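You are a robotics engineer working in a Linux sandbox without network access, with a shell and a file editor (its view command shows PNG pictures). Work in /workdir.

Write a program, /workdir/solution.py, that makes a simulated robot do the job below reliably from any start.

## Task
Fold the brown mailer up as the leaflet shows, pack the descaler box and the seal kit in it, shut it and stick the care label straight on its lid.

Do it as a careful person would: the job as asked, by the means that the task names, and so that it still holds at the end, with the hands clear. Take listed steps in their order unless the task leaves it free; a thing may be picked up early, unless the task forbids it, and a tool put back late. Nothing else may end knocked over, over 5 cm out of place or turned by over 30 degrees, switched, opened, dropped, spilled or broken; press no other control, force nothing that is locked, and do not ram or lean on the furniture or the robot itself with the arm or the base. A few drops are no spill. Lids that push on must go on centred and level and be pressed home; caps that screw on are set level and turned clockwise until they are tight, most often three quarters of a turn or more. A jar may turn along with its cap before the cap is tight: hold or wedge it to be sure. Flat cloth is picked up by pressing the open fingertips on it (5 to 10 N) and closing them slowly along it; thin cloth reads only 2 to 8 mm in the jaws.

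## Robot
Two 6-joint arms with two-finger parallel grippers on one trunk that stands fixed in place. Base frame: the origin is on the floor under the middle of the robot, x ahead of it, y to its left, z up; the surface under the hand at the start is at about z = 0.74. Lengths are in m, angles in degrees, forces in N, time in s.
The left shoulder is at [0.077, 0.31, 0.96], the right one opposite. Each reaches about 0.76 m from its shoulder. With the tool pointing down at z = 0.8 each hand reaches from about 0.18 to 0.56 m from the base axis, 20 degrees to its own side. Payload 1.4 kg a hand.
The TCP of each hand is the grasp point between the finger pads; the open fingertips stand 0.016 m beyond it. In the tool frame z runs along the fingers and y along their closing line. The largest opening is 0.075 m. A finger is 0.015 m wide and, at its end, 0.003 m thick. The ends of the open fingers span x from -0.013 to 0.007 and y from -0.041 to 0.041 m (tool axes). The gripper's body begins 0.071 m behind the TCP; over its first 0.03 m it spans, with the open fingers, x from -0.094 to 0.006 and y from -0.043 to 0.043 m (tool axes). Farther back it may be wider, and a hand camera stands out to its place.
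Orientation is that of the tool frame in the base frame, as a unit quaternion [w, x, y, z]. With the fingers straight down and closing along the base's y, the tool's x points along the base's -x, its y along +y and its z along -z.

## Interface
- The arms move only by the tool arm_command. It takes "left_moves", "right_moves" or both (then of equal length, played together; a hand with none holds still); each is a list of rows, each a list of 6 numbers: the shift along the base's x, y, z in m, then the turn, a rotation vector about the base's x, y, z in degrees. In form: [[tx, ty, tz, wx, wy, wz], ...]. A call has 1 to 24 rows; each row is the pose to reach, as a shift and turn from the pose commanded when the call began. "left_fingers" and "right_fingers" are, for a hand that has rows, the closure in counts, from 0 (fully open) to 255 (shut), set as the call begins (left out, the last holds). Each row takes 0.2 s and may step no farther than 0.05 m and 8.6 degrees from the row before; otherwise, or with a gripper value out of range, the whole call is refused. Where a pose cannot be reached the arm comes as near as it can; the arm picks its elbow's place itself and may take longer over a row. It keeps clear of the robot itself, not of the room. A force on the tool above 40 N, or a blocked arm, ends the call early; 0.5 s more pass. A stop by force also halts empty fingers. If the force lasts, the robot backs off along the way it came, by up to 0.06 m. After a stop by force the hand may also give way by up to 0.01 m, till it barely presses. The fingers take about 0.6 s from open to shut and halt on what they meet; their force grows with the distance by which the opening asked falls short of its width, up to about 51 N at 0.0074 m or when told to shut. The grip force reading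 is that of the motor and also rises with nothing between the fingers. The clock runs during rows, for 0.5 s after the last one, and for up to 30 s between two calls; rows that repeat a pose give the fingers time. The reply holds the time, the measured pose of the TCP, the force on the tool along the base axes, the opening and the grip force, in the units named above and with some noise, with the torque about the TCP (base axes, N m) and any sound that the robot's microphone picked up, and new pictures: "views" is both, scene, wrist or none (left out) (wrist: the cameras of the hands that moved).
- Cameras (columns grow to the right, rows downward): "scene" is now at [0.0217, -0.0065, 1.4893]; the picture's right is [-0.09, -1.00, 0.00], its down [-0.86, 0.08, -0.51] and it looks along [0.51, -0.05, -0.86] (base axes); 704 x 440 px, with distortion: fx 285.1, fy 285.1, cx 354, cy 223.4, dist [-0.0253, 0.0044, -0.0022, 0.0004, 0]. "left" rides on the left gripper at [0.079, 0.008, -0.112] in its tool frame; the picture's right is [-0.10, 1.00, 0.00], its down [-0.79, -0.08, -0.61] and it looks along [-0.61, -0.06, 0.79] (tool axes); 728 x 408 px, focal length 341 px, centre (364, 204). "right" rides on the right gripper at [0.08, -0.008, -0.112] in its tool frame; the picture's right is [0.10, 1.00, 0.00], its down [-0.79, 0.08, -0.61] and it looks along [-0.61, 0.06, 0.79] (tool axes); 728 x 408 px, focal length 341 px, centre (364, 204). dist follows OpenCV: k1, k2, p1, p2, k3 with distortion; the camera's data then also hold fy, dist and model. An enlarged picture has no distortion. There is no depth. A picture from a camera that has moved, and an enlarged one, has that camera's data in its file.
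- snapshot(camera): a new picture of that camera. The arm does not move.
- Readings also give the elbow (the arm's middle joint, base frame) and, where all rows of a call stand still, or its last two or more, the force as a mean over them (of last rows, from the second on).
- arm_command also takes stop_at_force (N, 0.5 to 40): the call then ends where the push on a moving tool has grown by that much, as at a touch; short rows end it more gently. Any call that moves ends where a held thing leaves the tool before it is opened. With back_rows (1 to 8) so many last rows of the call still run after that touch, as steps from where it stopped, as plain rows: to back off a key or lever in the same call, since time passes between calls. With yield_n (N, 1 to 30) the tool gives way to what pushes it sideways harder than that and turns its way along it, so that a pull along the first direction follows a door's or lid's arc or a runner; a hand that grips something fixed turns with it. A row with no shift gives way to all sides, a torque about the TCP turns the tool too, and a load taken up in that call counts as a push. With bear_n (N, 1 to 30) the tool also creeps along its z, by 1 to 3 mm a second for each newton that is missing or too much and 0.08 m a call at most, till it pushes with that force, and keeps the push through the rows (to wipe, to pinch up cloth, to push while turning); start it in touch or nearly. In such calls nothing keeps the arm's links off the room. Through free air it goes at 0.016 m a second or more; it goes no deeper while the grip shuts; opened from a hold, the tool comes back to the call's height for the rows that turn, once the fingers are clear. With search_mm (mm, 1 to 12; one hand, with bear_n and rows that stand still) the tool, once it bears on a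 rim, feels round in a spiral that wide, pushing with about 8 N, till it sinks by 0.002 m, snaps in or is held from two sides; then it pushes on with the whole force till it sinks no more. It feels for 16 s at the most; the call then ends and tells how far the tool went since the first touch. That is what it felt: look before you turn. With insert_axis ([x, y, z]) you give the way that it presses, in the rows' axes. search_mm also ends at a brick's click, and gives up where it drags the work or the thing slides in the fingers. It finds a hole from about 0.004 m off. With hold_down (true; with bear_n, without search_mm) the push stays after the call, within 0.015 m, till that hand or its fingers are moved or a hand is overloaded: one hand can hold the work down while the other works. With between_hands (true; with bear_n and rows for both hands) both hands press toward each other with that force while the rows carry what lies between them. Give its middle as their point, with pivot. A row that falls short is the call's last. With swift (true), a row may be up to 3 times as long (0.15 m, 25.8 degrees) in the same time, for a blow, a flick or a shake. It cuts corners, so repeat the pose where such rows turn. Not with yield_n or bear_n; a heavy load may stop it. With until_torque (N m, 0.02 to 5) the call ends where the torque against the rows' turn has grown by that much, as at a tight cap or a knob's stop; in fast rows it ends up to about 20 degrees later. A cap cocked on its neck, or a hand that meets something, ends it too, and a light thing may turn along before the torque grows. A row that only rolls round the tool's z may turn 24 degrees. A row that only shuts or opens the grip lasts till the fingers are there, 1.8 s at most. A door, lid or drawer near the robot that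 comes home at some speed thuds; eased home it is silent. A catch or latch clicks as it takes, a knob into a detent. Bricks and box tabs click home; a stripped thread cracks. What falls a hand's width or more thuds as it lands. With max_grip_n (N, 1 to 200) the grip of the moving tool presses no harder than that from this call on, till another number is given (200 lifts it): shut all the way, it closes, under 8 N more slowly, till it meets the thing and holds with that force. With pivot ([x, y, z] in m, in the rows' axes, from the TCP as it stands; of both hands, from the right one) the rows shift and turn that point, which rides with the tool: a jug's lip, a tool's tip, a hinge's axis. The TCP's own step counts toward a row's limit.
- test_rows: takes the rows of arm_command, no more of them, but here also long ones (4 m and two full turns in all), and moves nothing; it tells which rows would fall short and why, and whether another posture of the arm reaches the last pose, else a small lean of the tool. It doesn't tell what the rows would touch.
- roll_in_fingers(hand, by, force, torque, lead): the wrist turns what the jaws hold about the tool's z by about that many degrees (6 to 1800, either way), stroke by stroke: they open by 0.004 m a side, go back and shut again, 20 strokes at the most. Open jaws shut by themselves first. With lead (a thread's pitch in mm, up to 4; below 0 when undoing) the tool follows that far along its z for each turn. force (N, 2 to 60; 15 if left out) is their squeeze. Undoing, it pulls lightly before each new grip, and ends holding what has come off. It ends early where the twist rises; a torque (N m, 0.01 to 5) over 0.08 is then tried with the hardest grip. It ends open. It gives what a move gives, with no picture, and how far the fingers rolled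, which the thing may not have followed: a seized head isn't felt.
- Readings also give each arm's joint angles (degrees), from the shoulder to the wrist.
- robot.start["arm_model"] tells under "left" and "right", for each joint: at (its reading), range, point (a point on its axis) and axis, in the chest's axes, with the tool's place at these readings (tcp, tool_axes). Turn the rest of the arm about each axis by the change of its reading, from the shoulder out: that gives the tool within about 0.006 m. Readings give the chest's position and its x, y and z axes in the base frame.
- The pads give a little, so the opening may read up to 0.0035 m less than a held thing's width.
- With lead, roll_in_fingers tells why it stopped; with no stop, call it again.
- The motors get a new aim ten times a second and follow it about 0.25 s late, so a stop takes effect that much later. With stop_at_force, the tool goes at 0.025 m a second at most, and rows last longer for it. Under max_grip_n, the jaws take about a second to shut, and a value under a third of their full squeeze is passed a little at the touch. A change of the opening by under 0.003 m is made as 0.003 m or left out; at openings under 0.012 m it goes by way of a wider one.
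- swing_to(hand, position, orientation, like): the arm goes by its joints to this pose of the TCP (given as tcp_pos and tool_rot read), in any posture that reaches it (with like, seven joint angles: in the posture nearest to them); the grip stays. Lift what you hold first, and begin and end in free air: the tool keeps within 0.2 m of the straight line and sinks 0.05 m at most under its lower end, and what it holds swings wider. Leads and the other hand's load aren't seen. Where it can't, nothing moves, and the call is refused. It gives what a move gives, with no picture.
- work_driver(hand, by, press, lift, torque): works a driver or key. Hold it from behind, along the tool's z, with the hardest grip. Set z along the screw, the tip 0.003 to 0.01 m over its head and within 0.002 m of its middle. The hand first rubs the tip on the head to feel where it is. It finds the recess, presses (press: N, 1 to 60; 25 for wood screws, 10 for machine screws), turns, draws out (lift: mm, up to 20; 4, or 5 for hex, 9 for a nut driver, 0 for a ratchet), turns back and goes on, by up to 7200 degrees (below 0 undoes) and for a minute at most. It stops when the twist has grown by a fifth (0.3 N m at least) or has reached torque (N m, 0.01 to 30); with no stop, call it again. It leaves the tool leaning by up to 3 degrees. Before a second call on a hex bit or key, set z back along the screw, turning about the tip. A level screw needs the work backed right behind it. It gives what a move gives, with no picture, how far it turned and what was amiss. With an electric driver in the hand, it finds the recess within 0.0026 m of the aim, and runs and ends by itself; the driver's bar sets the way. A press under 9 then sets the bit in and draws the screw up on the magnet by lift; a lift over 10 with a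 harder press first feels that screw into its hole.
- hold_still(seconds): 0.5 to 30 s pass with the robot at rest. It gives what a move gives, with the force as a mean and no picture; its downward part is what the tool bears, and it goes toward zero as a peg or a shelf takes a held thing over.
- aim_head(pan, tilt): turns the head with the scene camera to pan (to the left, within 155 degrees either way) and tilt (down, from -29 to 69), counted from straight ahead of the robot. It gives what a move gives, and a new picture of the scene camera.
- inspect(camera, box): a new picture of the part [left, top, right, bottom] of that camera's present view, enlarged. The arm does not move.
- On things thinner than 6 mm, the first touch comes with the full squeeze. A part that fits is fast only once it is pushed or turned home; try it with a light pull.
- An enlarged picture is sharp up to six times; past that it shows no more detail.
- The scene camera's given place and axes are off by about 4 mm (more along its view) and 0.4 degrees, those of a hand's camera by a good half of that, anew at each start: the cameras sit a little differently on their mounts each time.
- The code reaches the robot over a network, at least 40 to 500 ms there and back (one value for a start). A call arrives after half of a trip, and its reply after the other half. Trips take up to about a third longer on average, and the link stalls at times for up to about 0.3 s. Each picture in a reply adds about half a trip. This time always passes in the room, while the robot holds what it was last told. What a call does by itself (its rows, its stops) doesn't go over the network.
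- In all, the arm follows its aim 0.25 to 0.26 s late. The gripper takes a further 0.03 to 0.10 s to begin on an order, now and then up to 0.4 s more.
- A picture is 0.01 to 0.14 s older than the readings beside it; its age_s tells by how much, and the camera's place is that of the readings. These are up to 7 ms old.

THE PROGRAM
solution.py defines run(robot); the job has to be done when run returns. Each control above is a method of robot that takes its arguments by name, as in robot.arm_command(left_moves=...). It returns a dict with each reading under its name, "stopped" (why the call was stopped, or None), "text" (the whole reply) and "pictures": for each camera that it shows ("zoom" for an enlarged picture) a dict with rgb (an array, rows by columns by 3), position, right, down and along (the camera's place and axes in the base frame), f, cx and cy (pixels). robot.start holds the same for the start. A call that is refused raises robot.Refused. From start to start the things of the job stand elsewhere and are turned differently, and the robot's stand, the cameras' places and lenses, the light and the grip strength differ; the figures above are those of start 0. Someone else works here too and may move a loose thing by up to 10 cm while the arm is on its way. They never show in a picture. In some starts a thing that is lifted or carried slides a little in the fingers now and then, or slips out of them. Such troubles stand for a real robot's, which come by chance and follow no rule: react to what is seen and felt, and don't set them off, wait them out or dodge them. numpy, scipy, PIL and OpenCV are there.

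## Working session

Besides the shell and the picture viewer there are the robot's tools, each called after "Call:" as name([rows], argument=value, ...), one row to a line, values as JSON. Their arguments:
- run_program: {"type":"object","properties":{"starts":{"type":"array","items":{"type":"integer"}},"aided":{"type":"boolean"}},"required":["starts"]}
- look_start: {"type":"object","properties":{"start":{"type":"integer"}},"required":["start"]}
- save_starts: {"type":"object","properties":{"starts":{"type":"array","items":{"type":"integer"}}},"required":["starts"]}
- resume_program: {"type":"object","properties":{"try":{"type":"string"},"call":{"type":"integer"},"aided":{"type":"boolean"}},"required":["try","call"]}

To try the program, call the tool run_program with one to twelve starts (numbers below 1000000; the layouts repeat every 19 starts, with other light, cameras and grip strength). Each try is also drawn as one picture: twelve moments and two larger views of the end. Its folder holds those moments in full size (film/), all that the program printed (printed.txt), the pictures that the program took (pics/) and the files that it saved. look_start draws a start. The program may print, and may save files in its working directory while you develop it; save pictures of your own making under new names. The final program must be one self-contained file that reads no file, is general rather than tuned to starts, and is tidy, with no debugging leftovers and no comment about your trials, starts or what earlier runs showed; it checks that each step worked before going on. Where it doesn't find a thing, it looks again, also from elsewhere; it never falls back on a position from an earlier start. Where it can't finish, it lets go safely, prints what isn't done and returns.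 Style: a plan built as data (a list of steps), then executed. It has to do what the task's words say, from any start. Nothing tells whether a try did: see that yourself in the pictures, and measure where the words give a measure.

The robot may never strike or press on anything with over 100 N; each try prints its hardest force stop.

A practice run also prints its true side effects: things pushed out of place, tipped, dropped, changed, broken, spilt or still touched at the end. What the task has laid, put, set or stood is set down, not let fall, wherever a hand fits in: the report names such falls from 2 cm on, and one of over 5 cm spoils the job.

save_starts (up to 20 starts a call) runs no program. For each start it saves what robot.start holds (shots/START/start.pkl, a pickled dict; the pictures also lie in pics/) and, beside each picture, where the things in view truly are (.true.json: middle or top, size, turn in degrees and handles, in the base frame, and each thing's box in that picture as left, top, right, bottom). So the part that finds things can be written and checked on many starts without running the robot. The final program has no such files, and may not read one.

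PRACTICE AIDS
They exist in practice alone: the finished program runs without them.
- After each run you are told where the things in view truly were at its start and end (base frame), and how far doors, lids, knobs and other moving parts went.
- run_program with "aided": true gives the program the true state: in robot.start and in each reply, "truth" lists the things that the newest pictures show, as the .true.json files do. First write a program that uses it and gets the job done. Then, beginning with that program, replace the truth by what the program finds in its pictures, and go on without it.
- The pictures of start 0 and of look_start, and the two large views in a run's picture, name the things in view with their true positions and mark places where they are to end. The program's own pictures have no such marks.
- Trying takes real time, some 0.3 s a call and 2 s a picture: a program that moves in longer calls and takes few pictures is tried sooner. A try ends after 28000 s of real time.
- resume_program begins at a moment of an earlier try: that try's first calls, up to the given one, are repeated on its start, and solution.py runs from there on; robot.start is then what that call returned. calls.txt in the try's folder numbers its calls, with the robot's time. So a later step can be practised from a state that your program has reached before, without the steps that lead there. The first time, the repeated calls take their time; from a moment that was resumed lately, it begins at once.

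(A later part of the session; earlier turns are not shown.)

```bash
cd /workdir && wc -l src/*.py && cat mk.sh && cat src/a_geometry.py src/b_arm.py
```

```text
  215 src/a_geometry.py
  136 src/b_arm.py
  173 src/c_motion.py
  201 src/d_vision.py
  327 src/e_moves.py
  143 src/f_room.py
  200 src/g_job.py
   72 src/z_dev.py
 1467 total
#!/bin/bash
# mk.sh [resume.pkl] [from] [until] [experiment.py]  -> development solution.py
cd /workdir; cat src/[a-y]_*.py src/z_dev.py > solution.py
python3 - "$1" "$2" "$3" >> solution.py <<'P'
import sys; print(f"RESUME, FROM, UNTIL, PAD = {sys.argv[1]!r}, {sys.argv[2]!r}, {sys.argv[3]!r}, 0")
P
[ -n "$4" ] && cat "$4" >> solution.py
python3 -c "exec(open('/workdir/solution.py').read())"
"""Folds a card mailer with two arms, packs it, shuts it and sticks a label on its lid.

Lengths are in mm, with z counted from the table top, and angles in degrees.
The mailer's frame has u along its length to the right and v toward its lid.
"""
import re
from collections import namedtuple

import cv2
import numpy as np
from scipy.ndimage import distance_transform_edt, map_coordinates
from scipy.optimize import least_squares
from scipy.spatial.transform import Rotation

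RIGHT, LEFT = 1, -1
HAND = {RIGHT: "right", LEFT: "left"}


class Trouble(Exception):
    """Something keeps a step from going on."""


# ---------------------------------------------------------------- geometry

def vec(*values):
    return np.array(values, float)


X, Y, Z = np.eye(3)
TABLE_TOP = vec(0, 0, 740)


def sin(degrees):
    return np.sin(np.radians(degrees))


def cos(degrees):
    return np.cos(np.radians(degrees))


def wrap(degrees, period=360):
    return (degrees + period / 2) % period - period / 2


def heading(direction):
    return np.degrees(np.arctan2(direction[..., 1], direction[..., 0]))


def turn(axis, degrees):
    """Rotation matrix about a unit axis, or a stack of them for an array of angles."""
    cross = np.array([[0, -axis[2], axis[1]], [axis[2], 0, -axis[0]], [-axis[1], axis[0], 0]])
    angle = np.radians(degrees)[..., None, None]
    return np.eye(3) + np.sin(angle) * cross + (1 - np.cos(angle)) * (cross @ cross)


def from_rotvec(degrees):
    return Rotation.from_rotvec(np.radians(degrees)).as_matrix()


def to_rotvec(matrix):
    return np.degrees(Rotation.from_matrix(matrix).as_rotvec())


def apply(matrices, vectors):
    return (matrices @ vectors[..., None])[..., 0]


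def grid(*axes):
    return np.stack(np.meshgrid(*axes, indexing="ij"), -1).reshape(-1, len(axes)).astype(float)


def edge_blends(faces, spacing):
    """Weights that turn the corners of polygons into evenly spaced points on their edges, and the edges' directions."""
    ends = np.cumsum([len(face) for face in faces])
    corners, following = np.concatenate(faces), np.arange(ends[-1]) + 1
    following[ends - 1] = np.r_[0, ends[:-1]]
    edges = corners[following] - corners
    lengths = np.linalg.norm(edges, axis=1)
    counts = np.int32(lengths / spacing) * (lengths > 2 * spacing)
    edge = np.repeat(np.arange(len(corners)), counts)
    share = np.concatenate([(np.arange(count) + .5) / max(count, 1) for count in counts])[:, None]
    unit = np.eye(len(corners))
    return unit[edge] * (1 - share) + unit[following[edge]] * share, edges[edge] / lengths[edge, None]


def rectangle(length, width, z=0):
    return vec((-1, -1, 1), (1, -1, 1), (1, 1, 1), (-1, 1, 1)) * (length / 2, width / 2, z)


class Frame:
    """A place and a heading on the table."""

    def __init__(self, x, y, yaw):
        self.pose = vec(x, y, wrap(yaw))
        self.origin, self.yaw, self.axes = vec(x, y, 0), wrap(yaw), turn(Z, yaw)

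    def out(self, points):
        return self.origin + np.asarray(points) @ self.axes.T

    def into(self, points):
        return (np.asarray(points) - self.origin) @ self.axes

    def shifted(self, u, v, yaw=0):
        return Frame(*self.out((u, v, 0))[:2], self.yaw + yaw)

    def gap_to(self, other):
        """How far apart two frames are, with a degree counted as 2 mm."""
        return max(np.linalg.norm(self.origin - other.origin), 2 * abs(wrap(self.yaw - other.yaw)))


AHEAD = Frame(0, 0, -90)


class View(namedtuple("View", "rgb place axes focal centre distortion")):
    """A picture with the camera that took it."""

    @classmethod
    def of(cls, picture):
        axes = np.array([picture["right"], picture["down"], picture["along"]], float).T
        return cls(picture["rgb"], np.array(picture["position"]) * 1000 - TABLE_TOP, axes,
                   vec(picture["f"], picture.get("fy", picture["f"])), vec(picture["cx"], picture["cy"]),
                   picture.get("dist"))

    def moved(self, change):
        return self._replace(place=self.place + change[:3], axes=from_rotvec(change[3:]) @ self.axes)

    def shrunk(self, times):
        rgb = cv2.resize(self.rgb, None, fx=1 / times, fy=1 / times, interpolation=cv2.INTER_AREA)
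        return self._replace(rgb=rgb, focal=self.focal / times, centre=self.centre / times)

    def onto(self, pixels, z):
        """Where the rays of these pixels come to a height, leaving distortion aside."""
        rays = np.column_stack([(pixels - self.centre) / self.focal, np.ones(len(pixels))]) @ self.axes.T
        return self.place + rays * ((z - self.place[2]) / np.minimum(rays[:, 2:], -.01))

    def project(self, points):
        seen = (points - self.place) @ self.axes
        x, y = np.moveaxis(seen[..., :2] / np.maximum(seen[..., 2:], 1), -1, 0)
        if self.distortion is not None:
            k1, k2, p1, p2, k3 = self.distortion
            r2 = x * x + y * y
            gain = 1 + r2 * (k1 + r2 * (k2 + r2 * k3))
            x, y = (x * gain + 2 * p1 * x * y + p2 * (r2 + 2 * x * x),
                    y * gain + p1 * (r2 + 2 * y * y) + 2 * p2 * x * y)
        return self.centre + self.focal * np.stack([x, y], -1)

    def sample(self, image, pixels):
        """The image's values at these pixels; nan outside the picture."""
        return map_coordinates(image, [pixels[..., 1] - .5, pixels[..., 0] - .5], order=1, cval=np.nan)


# ---------------------------------------------------------------- the mailer's blank

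Panel = namedtuple("Panel", "parent hinge axis corners")
EAR = [(78.4, 47.8), (115.5, 47.8), (119.8, 52), (119.8, 86.8), (95, 101.4), (78.4, 102.4)]
WING = [(72.8, 106), (80, 106.9), (89, 110), (97.5, 115.5), (106, 123), (114, 132.5), (122.5, 144),
        (122.5, 171.5), (72.8, 189)]
TUCK = [(68.7, 194), (68.7, 225), (67, 233.5), (62.3, 240.6), (55, 245.3), (46.7, 247)]
NOTCH = [(0, -93.6), (5.2, -95), (9, -98.7), (10.3, -103.8), (78.4, -103.8)]
HALF_CARD = .75


def flat(corners, side=RIGHT):
    return np.array([(side * u, v, 0) for u, v in corners], float)


def symmetric(right_half):
    left_half = [corner for corner in right_half[::-1] if corner[0]]
    return np.vstack([flat(right_half), flat(left_half, LEFT)])


def part(name, side):
    return f"{HAND[side]} {name}"


def make_panels():
    panels = {
        "floor": Panel(None, None, None, symmetric([(80.6, -46), (80.6, 46)])),
        "front wall": Panel("floor", -46 * Y, -X, symmetric(NOTCH + [(78.4, -46)])),
        "back wall": Panel("floor", 46 * Y, X, symmetric([(78.4, 46), (78.4, 103.8)])),
        "lid": Panel("back wall", 103.8 * Y, X, symmetric([(72.8, 103.8), (72.8, 194)])),
        "tuck flap": Panel("lid", 194 * Y, X, symmetric(TUCK))}
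    for side in HAND:
        for name, parent, u, corners in (
                ("front ear", "front wall", 78.4, [(u, -v) for u, v in EAR]),
                ("back ear", "back wall", 78.4, EAR),
                ("lid wing", "lid", 72.8, WING),
                ("outer wall", "floor", 80.6, [(80.6, -46.8), (138.7, -46.8), (138.7, 46.8), (80.6, 46.8)]),
                ("wall top", part("outer wall", side), 138.7,
                 [(138.7, -43.7), (143.7, -43.5), (143.7, 43.5), (138.7, 43.7)]),
                ("inner wall", part("wall top", side), 143.7,
                 [(143.7, -43.5), (199.6, -41), (199.6, 41), (143.7, 43.5)])):
            panels[part(name, side)] = Panel(parent, side * u * X, -side * Y, flat(corners, side))
    return panels


PANELS = make_panels()
BLANK = HALF_CARD * Z + symmetric(
    NOTCH + [(u, -v) for u, v in EAR[:0:-1]]
    + [(115.5, -46.8), (138.7, -46.8), (138.7, -43.7), (199.6, -41), (199.6, 41), (138.7, 43.7), (138.7, 46.8),
       (115.5, 46.8)] + EAR[1:] + WING[1:] + [(72.8, 194)] + TUCK)
BLANK_MIDDLE = vec(0, 45, 0)


def placements(angles):
    """Rotation and shift of each panel when the creases stand at these angles."""
    placed = {"floor": (np.eye(3), HALF_CARD * Z)}
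    for name, panel in PANELS.items():
        if panel.parent:
            rotation, shift = placed[panel.parent]
            folded = rotation @ turn(panel.axis, angles.get(name, 0))
            placed[name] = folded, shift + (rotation - folded) @ panel.hinge
    return placed


# ---------------------------------------------------------------- the arms

SHOULDER_OFFSET, UPPER_ARM, FOREARM, WRIST = 20, 264, vec(245, 0, 60), 74
ELBOW_STRAIGHT = -np.degrees(np.arctan2(FOREARM[0], FOREARM[2]))
TOOL_AT_ZERO = np.column_stack([-Z, Y, X])
WRIST_TO_TCP = vec(43.9, 0, 166.4)
FINGERTIP = vec(.5, 0, 16)
LINK_MASSES = vec(1.47, .98, .47, .4, .6)
JOINT_STIFFNESS = vec(80, 80, 80, 20, 10, 10) * 1000
JOINT_FRICTION = vec(.14, .4, .24, .33, .22, .18)
# An arm's errors: joint offsets, the shoulder's shift and turn, the camera's, and four joints' sag.
USUAL_ERRORS = np.r_[np.zeros(18), .05, .08, .35, .3]
ERROR_SPREAD = vec(.7, .7, .7, 2, 2, 2.5, 8, 8, 5, .6, .6, .6, 2, 2, 2, .22, .22, .22, .06, .08, .35, .3)
Sighting = namedtuple("Sighting", "joints mount_place mount_axes place axes weight")


class Arm:
    """Kinematics of one arm, as its motors read it and as its hand camera shows it to be."""

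    def __init__(self, side, start):
        model = start["arm_model"][HAND[side]]
        chest = np.array(start["chest position"]) * 1000 - TABLE_TOP
        self.base = chest + np.array(model["point"][0]) * (1000, 1000, 0)
        ranges = np.delete(np.array(model["range"]), 2, 0) - vec(0, 0, 90, 0, 90, 0)[:, None]
        self.low, self.high = np.sort(ranges * vec(side, 1, 1, 1, side, side)[:, None]).T
        self.low[2] = max(self.low[2], ELBOW_STRAIGHT + 5)
        self.errors = USUAL_ERRORS
        self.sightings = []

    def chain(self, joints):
        """Points on the six joint axes with the TCP after them, the axes, and the tool's orientation."""
        yaw, shoulder, elbow, pitch, swing, roll = np.moveaxis(joints, -1, 0)
        plane = turn(Z, yaw)
        wrist = plane @ turn(Y, shoulder + elbow + pitch)
        tool = wrist @ turn(Z, -swing) @ turn(X, roll) @ TOOL_AT_ZERO
        links = [np.broadcast_to(self.base, tool.shape[:-1]), plane @ X * SHOULDER_OFFSET,
                 plane @ turn(Y, shoulder) @ Z * UPPER_ARM, plane @ turn(Y, shoulder + elbow) @ FOREARM,
                 wrist @ X * WRIST, np.zeros(tool.shape[:-1]), tool @ WRIST_TO_TCP]
        axes = [plane @ Z, plane @ Y, plane @ Y, plane @ Y, -wrist @ Z, tool @ Z]
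        return np.cumsum(links, 0), np.array(axes), tool

    def forward(self, joints):
        points, _, tool = self.chain(joints)
        return points[-1], tool

    def inverse(self, tcp, tool):
        """Joint angles for poses of the TCP; nan where they are out of reach."""
        wrist = tcp - tool @ WRIST_TO_TCP - self.base
        yaw = heading(wrist)
        rest = turn(Z, -yaw) @ tool @ TOOL_AT_ZERO.T
        swing = np.arcsin(np.clip(-rest[..., 1, 0], -1, 1))
        slope = np.arctan2(-rest[..., 2, 0], rest[..., 0, 0])
        roll = np.arctan2(-rest[..., 1, 2], rest[..., 1, 1])
        out = np.hypot(wrist[..., 0], wrist[..., 1]) - SHOULDER_OFFSET - WRIST * np.cos(slope)
        up = wrist[..., 2] + WRIST * np.sin(slope)
        forearm = np.linalg.norm(FOREARM)
        cosine = (out ** 2 + up ** 2 - UPPER_ARM ** 2 - forearm ** 2) / (2 * UPPER_ARM * forearm)
        bend = np.arccos(np.where(np.abs(cosine) < 1, cosine, np.nan))
        shoulder = np.arctan2(out, up) - np.arctan2(forearm * np.sin(bend), UPPER_ARM + forearm * cosine)
        elbow = bend + np.radians(ELBOW_STRAIGHT)
        return np.stack([yaw, *np.degrees([shoulder, elbow, wrap(slope - shoulder - elbow, 2 * np.pi), swing, roll])], -1)

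    def margin(self, joints):
        """Degrees left to the nearest joint limit."""
        return np.nan_to_num(np.minimum(joints - self.low, self.high - joints).min(-1), nan=-90)

    def torques(self, joints, force, point):
        """Joint torques that push with this force at this point of the tool."""
        points, axes, tool = self.chain(joints)
        lever = points[-1] + apply(tool, point) - points[:6]
        return np.moveaxis((np.cross(lever, force) * axes).sum(-1), 0, -1)

    def slack(self, joints, errors):
        """How far each joint truly stands from its reading."""
        points, axes, tool = self.chain(joints)
        middles = [*(points[1:4] + points[2:5]) / 2, points[5], points[5] + tool @ Z * 85]
        slack = errors[:6] + 0 * joints
        for joint in (1, 2, 3, 4):
            moment = sum(np.cross(middle - points[joint], -.00981 * mass * Z)
                         for middle, mass in zip(middles[joint - 1:], LINK_MASSES[joint - 1:]))
            slack[..., joint] += errors[17 + joint] * (moment * axes[joint]).sum(-1)
        return slack

    def true_pose(self, joints, errors=None):
        errors = self.errors if errors is None else errors
        tcp, tool = self.forward(joints + self.slack(joints, errors))
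        askew = from_rotvec(errors[9:12])
        return self.base + errors[6:9] + (tcp - self.base) @ askew.T, askew @ tool

    def joints_for(self, tcp, tool):
        """The joint readings at which the TCP truly is at these poses."""
        askew = from_rotvec(self.errors[9:12])
        joints = self.inverse(self.base + (tcp - self.base - self.errors[6:9]) @ askew, askew.T @ tool)
        return joints - self.slack(joints - self.errors[:6], self.errors)

    def camera_pose(self, joints, mount_place, mount_axes, errors):
        tcp, tool = self.true_pose(joints, errors)
        return tcp + apply(tool, mount_place + errors[12:15]), tool @ from_rotvec(errors[15:18]) @ mount_axes

    def mount(self, view, joints):
        tcp, tool = self.forward(joints)
        return (view.place - tcp) @ tool, tool.T @ view.axes

    def true_view(self, view, joints):
        place, axes = self.camera_pose(joints, *self.mount(view, joints), self.errors)
        return view._replace(place=place, axes=axes)

    def sight(self, view, joints, faces):
        """Measures the camera's true pose by its picture of the flat blank, and learns from it."""
        believed = self.true_view(view, joints)
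        fit = fit_rim(lit_warmth(view), .06, lambda change: (believed.moved(change), faces), np.zeros(6),
                      vec(20, 20, 20, 4, 4, 4), (40, 25, 12, 6, 4, 3) if len(self.sightings) < 3 else (15, 8, 4, 3))
        if fit.matches < 130:
            return False
        measured = believed.moved(fit.values)
        # The arm also stands a little off in ways that no model catches, about its TCP.
        about_tcp = np.eye(6)
        about_tcp[:3, 3:] = -np.cross(np.eye(3), np.radians(self.true_pose(joints)[0] - measured.place)).T
        doubt = np.linalg.inv(fit.information) + about_tcp * vec(.5, .5, .4, .12, .12, .12) ** 2 @ about_tcp.T
        self.sightings.append(Sighting(joints, *self.mount(view, joints), measured.place, measured.axes,
                                       np.linalg.inv(np.linalg.cholesky(doubt))))
        self.learn()
        return True

    def learn(self):
        """Fits the arm's errors to the camera poses that were measured."""
        seen = Sighting(*map(np.array, zip(*self.sightings)))

        def misfit(errors):
            place, axes = self.camera_pose(seen.joints, seen.mount_place, seen.mount_axes, errors)
            off = np.hstack([place - seen.place, to_rotvec(axes @ seen.axes.transpose(0, 2, 1))])
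            return np.r_[(errors - USUAL_ERRORS) / ERROR_SPREAD, apply(seen.weight, off).ravel()]

        self.errors = least_squares(misfit, self.errors, loss="soft_l1", f_scale=2, max_nfev=15).x
```

```bash
cd /workdir && cat src/c_motion.py src/d_vision.py
```

```text
# ---------------------------------------------------------------- motion

# A waypoint puts a point of the fingertips (touch, from their middle) at a place and pushes with a force.
# Waypoints are written for the right hand, and mirrored for the left. A plain number is a straight rise.
Way = namedtuple("Way", "at tool force touch", defaults=((0, 0, 0), (0, 0)))
Move = namedtuple("Move", "ways jaws step wait grip", defaults=(None, 25, 0, None))
Rows = namedtuple("Rows", "tcp tool force point")
POINTING_DOWN = np.diag([-1., 1, -1])
OPEN = 75


def aim(yaw=0, tilt=0, lean=0):
    """The tool pointing down, its camera yawed from the front to its own side, its top tilted outward
    and leant toward the lid."""
    return turn(Y, tilt) @ turn(X, -lean) @ turn(Z, 90 + yaw) @ POINTING_DOWN


def move(side, ways, jaws=None, **options):
    return Move({side: ways}, jaws, **options)


def for_hand(way, side):
    """A waypoint's place, tool, force and point of the tool, for one of the hands."""
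    mirror = vec(side, 1, 1)
    return (mirror * way.at, mirror[:, None] * way.tool * (1, side, 1), mirror * way.force,
            FINGERTIP + (way.touch[0], side * way.touch[1], 0))


def interpolate(state, ways, side, step, swivel=6):
    """Rows that lead from a state (TCP, tool, force) through the waypoints."""
    tcp, tool, force = state
    rows = []
    for way in ways:
        if isinstance(way, Way):
            at, to_tool, to_force, point = for_hand(way, side)
        else:
            point = FINGERTIP
            at, to_tool, to_force = (tcp + tool @ point) * (1, 1, 0) + way * Z, tool, np.zeros(3)
        start, swing = tcp + tool @ point, to_rotvec(to_tool @ tool.T)
        spans = (np.linalg.norm(at - start) / step, np.linalg.norm(swing) / swivel, np.linalg.norm(to_force - force) / 2.5)
        count = max(1, int(np.ceil(max(spans) - 1e-6)))
        share = np.arange(1, count + 1)[:, None] / count
        tools = from_rotvec(share * swing) @ tool
        rows.append((start + share * (at - start) - tools @ point, tools, force + share * (to_force - force),
                     np.tile(point, (count, 1))))
        tcp, tool, force = (values[-1] for values in rows[-1][:3])
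    return Rows(*map(np.concatenate, zip(*rows)))


def in_steps(start, poses):
    """The poses, with others put between wherever a step is longer than the robot takes."""
    steps = []
    for tcp, tool in poses:
        shift, swing = tcp - start[0], to_rotvec(tool @ start[1].T)
        count = int(max(np.linalg.norm(shift) / 49, np.linalg.norm(swing) / 8.5)) + 1
        steps += [(start[0] + shift * k / count, from_rotvec(swing * k / count) @ start[1]) for k in range(1, count + 1)]
        start = tcp, tool
    return steps


class Rig:
    """Drives both arms to true poses, allowing for their errors, friction and softness."""

    def __init__(self, robot):
        self.robot, self.reply = robot, robot.start
        self.arms = {side: Arm(side, robot.start) for side in HAND}
        self.commanded = {side: self.reading(side) for side in HAND}
        self.joints = {side: self.read_joints(side) for side in HAND}
        self.drift = {side: np.zeros(6) for side in HAND}
        self.force = {side: np.zeros(3) for side in HAND}
        self.clicks = 0

    def call(self, name, **arguments):
        try:
            reply = getattr(self.robot, name)(**arguments)
        except self.robot.Refused as refusal:
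            raise Trouble(f"{name} was refused: {refusal}")
        if "left_tcp_pos" in reply:
            self.reply = reply
        self.clicks += len(re.findall(r"heard:.*click", reply.get("text", "")))
        return reply

    def reading(self, side):
        w, x, y, z = self.reply[f"{HAND[side]}_tool_rot"]
        return np.array(self.reply[f"{HAND[side]}_tcp_pos"]) * 1000 - TABLE_TOP, Rotation.from_quat([x, y, z, w]).as_matrix()

    def read_joints(self, side):
        return self.arms[side].inverse(*self.reading(side))

    def opening(self, side):
        return self.reply[f"{HAND[side]}_grip_width"] * 1000

    def state(self, side, frame):
        """Where the hand was last sent, in a frame."""
        tcp, tool = self.arms[side].true_pose(self.joints[side])
        return frame.into(tcp), frame.axes.T @ tool, self.force[side] @ frame.axes

    def hand_view(self, side):
        picture = self.call("snapshot", camera=HAND[side])["pictures"][HAND[side]]
        return View.of(picture)

    def play(self, moves, frame):
        for each in moves:
            tracks = {}
            for side, ways in each.ways.items():
                rows = interpolate(self.state(side, frame), ways, side, each.step)
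                joints = self.arms[side].joints_for(frame.out(rows.tcp), frame.axes @ rows.tool)
                if self.arms[side].margin(joints).min() < 0:
                    raise Trouble(f"the {HAND[side]} hand cannot reach that far")
                tracks[side] = joints, rows.force @ frame.axes.T, rows.point
            options = {} if each.grip is None else {"max_grip_n": each.grip}
            if each.jaws is not None:
                options.update({f"{HAND[side]}_fingers": round(255 * (1 - each.jaws / OPEN)) for side in tracks})
            self.send({side: self.commands(side, *track) for side, track in tracks.items()}, each.wait, options)

    def commands(self, side, joints, forces, points):
        """Poses to command so that the soft joints come to these angles and push with these forces."""
        arm, leads = self.arms[side], []
        for row in joints:
            self.drift[side] = np.clip(self.drift[side] + (row - self.joints[side]) / .15, -1, 1)
            self.joints[side] = row
            leads.append(self.drift[side] * JOINT_FRICTION)
        self.force[side] = forces[-1]
        pushes = np.degrees(arm.torques(joints, forces, points) / JOINT_STIFFNESS)
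        return list(zip(*arm.forward(np.clip(joints + leads + pushes, arm.low + .3, arm.high - .3))))

    def send(self, tracks, wait=0, options=None):
        tracks = {side: in_steps(self.commanded[side], poses) for side, poses in tracks.items()}
        count = max(map(len, tracks.values())) + wait
        tracks = {side: poses + poses[-1:] * (count - len(poses)) for side, poses in tracks.items()}
        done = 0
        while done < count:
            arguments, before = dict(options or {}), dict(self.commanded)
            for side, poses in tracks.items():
                tcp0, tool0 = self.commanded[side]
                arguments[f"{HAND[side]}_moves"] = [[*map(float, (tcp - tcp0) / 1000), *map(float, to_rotvec(tool @ tool0.T))]
                                                    for tcp, tool in poses[done:done + 24]]
            reply = self.call("arm_command", **arguments)
            self.commanded.update({side: poses[done:done + 24][-1] for side, poses in tracks.items()})
            stopped = reply["stopped"] or ""
            if "held thing" in stopped:
                # Such a stop leaves both hands commanded to where they stand, so both are sent on afresh.
                done += int(re.search(r"row (\d+)", stopped)[1])
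                self.commanded = {side: self.reading(side) for side in HAND}
                self.send({side: [tracks[side][done - 1] if side in tracks else before[side]] for side in HAND})
            elif stopped or re.search(r"short|out of reach|would meet", reply["text"]):
                self.start_from_readings()
                raise Trouble(stopped or "a hand fell short of its path")
            else:
                done += 24

    def start_from_readings(self):
        for side in HAND:
            self.commanded[side], self.joints[side] = self.reading(side), self.read_joints(side)
            self.drift[side], self.force[side] = np.zeros(6), np.zeros(3)

    def travel(self, side, way, frame):
        """Goes by the joints to a far pose, no lower than the lower end."""
        arm = self.arms[side]
        rows = interpolate(self.state(side, frame), [way], side, 1000, 360)
        start, end = self.joints[side], arm.joints_for(frame.out(rows.tcp[-1]), frame.axes @ rows.tool[-1])
        if arm.margin(end) < 0:
            raise Trouble(f"the {HAND[side]} hand cannot reach that far")
        joints = np.linspace(start, end, int(np.abs(end - start).max() / 4) + 3)
        tcp, tool = arm.forward(joints)
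        for lift in (1, .75, .5, .25, 0):
            raised = arm.inverse(tcp + lift * np.outer(np.maximum(tcp[[0, -1], 2].min() - tcp[:, 2], 0), Z), tool)
            if arm.margin(raised).min() >= 0:
                joints = raised
                break
        self.send({side: self.commands(side, joints[1:], np.zeros((len(joints) - 1, 3)), FINGERTIP)})


# ---------------------------------------------------------------- seeing

Hues = namedtuple("Hues", "warm pink light")
Block = namedtuple("Block", "length width height")
GOODS, BOARD_TOP = Block(78, 48, 18), 8
LABEL, FEEDER, LABEL_TO_FEEDER = Block(80, 46, 0), Block(120, 118, 75), 60


def hues(view, table=(0, 0, 0)):
    """Log colour ratios against the table's: card is warm, white and red are pink, green is the opposite."""
    red, green, blue = np.moveaxis(np.log(cv2.GaussianBlur(view.rgb.astype(np.float32), (0, 0), .7) + 8), -1, 0)
    return Hues((red - blue) / 2 - table[0], (red + blue) / 2 - green - table[1], green - table[2])


def table_hue(view):
    """The commonest colour in front of the robot."""
    pixels = view.project(grid(np.arange(330, 620, 8), np.arange(-450, 450, 8), [0]))
    samples = np.column_stack([view.sample(image, pixels) for image in hues(view)])
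    samples = samples[samples[:, 2] > np.nanpercentile(samples[:, 2], 80) - .5]
    votes = (np.linalg.norm(samples[::20, None, :2] - samples[:, :2], axis=2) < .025).sum(1)
    return np.median(samples[np.linalg.norm(samples[:, :2] - samples[::20][votes.argmax(), :2], axis=1) < .03], 0)


def ramp(values, middle, width):
    return np.clip((values - middle) / width, -1, 1)


def card_evidence(seen):
    """1 on card, -1 on the table, 0 on whatever may hide either."""
    lit = (seen.light > -1) | ((seen.warm > .15) & (seen.pink < .05))
    return ramp(seen.warm, .075, .04) * (lit & (np.abs(seen.pink) < .04 + np.abs(seen.warm) / 4))


def lit_warmth(view):
    seen = hues(view)
    return np.where(seen.light > 4.2, seen.warm, np.nan)


def block_faces(frame, block, bottom):
    low, high = (frame.out(rectangle(block.length, block.width, z)) for z in (bottom, bottom + block.height))
    return [high] + [vec(low[k - 1], low[k], high[k], high[k - 1]) for k in range(4 if block.height else 0)]


def mailer_faces(frame, angles):
    return [frame.out(PANELS[name].corners @ rotation.T + shift) for name, (rotation, shift) in placements(angles).items()]


def cover(view, faces):
    """The pixels that these faces fill."""
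    mask = np.zeros(view.rgb.shape[:2], np.uint8)
    pixels = np.int32(8 * np.clip(view.project(np.concatenate(faces)) - .5, -9999, 9999))
    for corners in np.split(pixels, np.cumsum([len(face) for face in faces[:-1]])):
        cv2.fillPoly(mask, [corners], 1, shift=3)
    return mask


def overlap(view, evidence, faces):
    mask = cover(view, faces)
    return cv2.mean(evidence, mask)[0] * cv2.countNonZero(mask)


def climb(score, start, steps, scales=(4, 2, 1)):
    """Pattern search for the highest score."""
    best, top = start, score(start)
    for scale in scales:
        last = None
        while top != last:
            last = top
            for change in scale * np.vstack([np.diag(steps), -np.diag(steps)]):
                while (value := score(best + change)) > top:
                    best, top = best + change, value
    return best, top


def rim_samples(view, faces):
    """Points on the outer rim of the faces as blends of their corners, with outward normals in the picture."""
    corners, mask = np.concatenate(faces), cover(view, faces).astype(np.float32)
    blends, directions = edge_blends(faces, 3)
    points = blends @ corners
    pixels = view.project(points)
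    normals = (view.project(points + directions) - pixels) @ vec((0, -1), (1, 0))
    normals /= np.linalg.norm(normals, axis=1, keepdims=True) + 1e-9
    outward = view.sample(mask, pixels - 2.5 * normals) - view.sample(mask, pixels + 2.5 * normals)
    keep = np.abs(outward) > .7
    return blends[keep], normals[keep] * np.sign(outward[keep, None])


Fit = namedtuple("Fit", "values matches share information")


def fit_rim(image, contrast, model, guess, spread, reaches):
    """Fits a model's rim to the places where the image drops, seeking within ever fewer pixels of it.

    The model turns values into a view and faces.
    """
    values, nothing = guess, Fit(guess, 0, 0, None)
    for reach in reaches:
        view, faces = model(values)
        blends, normals = rim_samples(view, faces)
        pixels = view.project(blends @ np.concatenate(faces))
        offsets = np.arange(-reach - 2, reach + 2.1, .5)
        profiles = view.sample(image, pixels[:, None] + normals[:, None] * offsets[:, None])
        drops = np.nan_to_num(profiles[:, :-8] - profiles[:, 8:])
        peaks, found = drops.argmax(1)[:, None], drops.max(1) > contrast
        if found.sum() < 20:
            return nothing
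        weights = np.maximum(drops - .6 * drops.max(1, keepdims=True), 1e-9) * (np.abs(np.arange(drops.shape[1]) - peaks) < 8)
        targets = pixels + normals * (weights @ offsets[4:-4] / weights.sum(1))[:, None]

        def misfit(trial):
            view, faces = model(trial)
            gaps = ((view.project(blends @ np.concatenate(faces)) - targets) * normals).sum(1)
            return np.r_[gaps[found], (trial - guess) / spread]

        result = least_squares(misfit, values, loss="cauchy", f_scale=max(.5, reach / 6), max_nfev=20)
        values = result.x
    matches = int((np.abs(result.fun[:-len(guess)]) < 1.2).sum())
    return Fit(values, matches, matches / len(found), result.jac.T @ result.jac)


def blobs(view, mask, z, area):
    """Frames along the long sides of the patches in a mask that have about this area at this height."""
    contours, _ = cv2.findContours(cv2.morphologyEx(np.uint8(mask), cv2.MORPH_CLOSE, np.ones((3, 3))),
                                   cv2.RETR_LIST, cv2.CHAIN_APPROX_SIMPLE)
    frames = []
    for contour in contours:
        centre, sides, yaw = cv2.minAreaRect(np.float32(view.onto(contour[:, 0] + .5, z)[:, :2]))
        if .4 < sides[0] * sides[1] / area < 2.5:
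            frames.append(Frame(*centre, yaw + 90 * (sides[0] < sides[1])))
    return frames


def find_blank(view, table):
    """The flat blank, wherever it lies and however it is turned."""
    view = view.shrunk(2)
    evidence = card_evidence(hues(view, table))
    places = grid(np.arange(250, 650, 10), np.arange(-400, 400, 10), [0])
    middle = places[np.nanargmax(view.sample(cv2.blur(evidence, (35, 35)), view.project(places)))]
    blank = BLANK - BLANK_MIDDLE
    pose, _ = max((climb(lambda pose: overlap(view, evidence, [Frame(*pose).out(blank)]), vec(*middle[:2], yaw), (4, 4, 2))
                   for yaw in range(0, 360, 30)), key=lambda found: found[1])
    return Frame(*pose).shifted(*-BLANK_MIDDLE[:2])


def fit_block(view, image, contrast, frame, block, bottom):
    fit = fit_rim(image, contrast, lambda pose: (view, block_faces(Frame(*pose), block, bottom)),
                  frame.pose, vec(20, 20, 20), (12, 6, 3))
    return Frame(*fit.values), fit.share


def find_goods(view, table, pinkness, bottom):
    """The red (pinkness 1) or green (-1) one of the goods, lying flat at this height."""
    colour = pinkness * hues(view, table).pink
    evidence = ramp(colour, .12, .05)
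    found = [climb(lambda pose: overlap(view, evidence + .3, block_faces(Frame(*pose), GOODS, bottom)), seed.pose, (1, 1, 2))
             for seed in blobs(view, evidence > 0, bottom + GOODS.height, GOODS.length * GOODS.width)]
    fits = [fit_block(view, colour, .07, Frame(*pose), GOODS, bottom) for pose, _ in found]
    return max(fits, key=lambda fit: fit[1], default=(None, 0))


def feeder_of(label):
    return label.shifted(0, LABEL_TO_FEEDER)


def find_label(view, table):
    """The white label on its dark feeder, with v toward the feeder."""
    seen, found = hues(view, table), []
    white = ramp(seen.light, -.45, .2) * np.where(seen.light < -.45, 1, ramp(seen.pink, .025, .02))
    dark = -ramp(seen.light, -.55, .2)

    def score(pose):
        label = block_faces(Frame(*pose), LABEL, FEEDER.height)
        return overlap(view, white - dark, label) + overlap(view, dark, label + block_faces(feeder_of(Frame(*pose)), FEEDER, 0))

    for seed in blobs(view, (seen.light > -.35) & (seen.pink > .03), FEEDER.height, LABEL.length * LABEL.width):
        for way_round in (0, 180):
            pose, top = climb(score, seed.shifted(0, 0, way_round).pose, (1, 1, 2))
            frame, share = fit_block(view, seen.light, .3, Frame(*pose), LABEL, FEEDER.height)
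            found.append((top * share, frame, share))
    return max(found, key=lambda each: each[0], default=(0, None, 0))[1:]


def find_mailer(view, table, frame, expected, former, loose):
    """The mailer near where it was, with its loose creases as expected, as they were, or anywhere else."""
    small = view.shrunk(2)
    evidence = card_evidence(hues(small, table))

    def angles_of(values):
        return {**expected, **dict(zip(loose, values[3:]))}

    def faces(values):
        return mailer_faces(Frame(*values[:3]), angles_of(values))

    starts = [vec(*frame.pose, *(angles.get(name, 0) for name in loose)) for angles in (expected, former)]
    values, _ = max((climb(lambda values: overlap(small, evidence, faces(values)) - .5 * np.abs(values - starts[0])[3:].sum(),
                           start, [1.5, 1.5, 1] + [3] * len(loose), (8, 3, 1)) for start in starts[:1 + bool(loose)]),
                    key=lambda found: found[1])
    fit = fit_rim(lit_warmth(view), .06, lambda values: (view, faces(values)), values, vec(9, 9, 9, *[5] * len(loose)), (5, 3, 2))
    return Frame(*fit.values[:3]), angles_of(fit.values), fit.share
```

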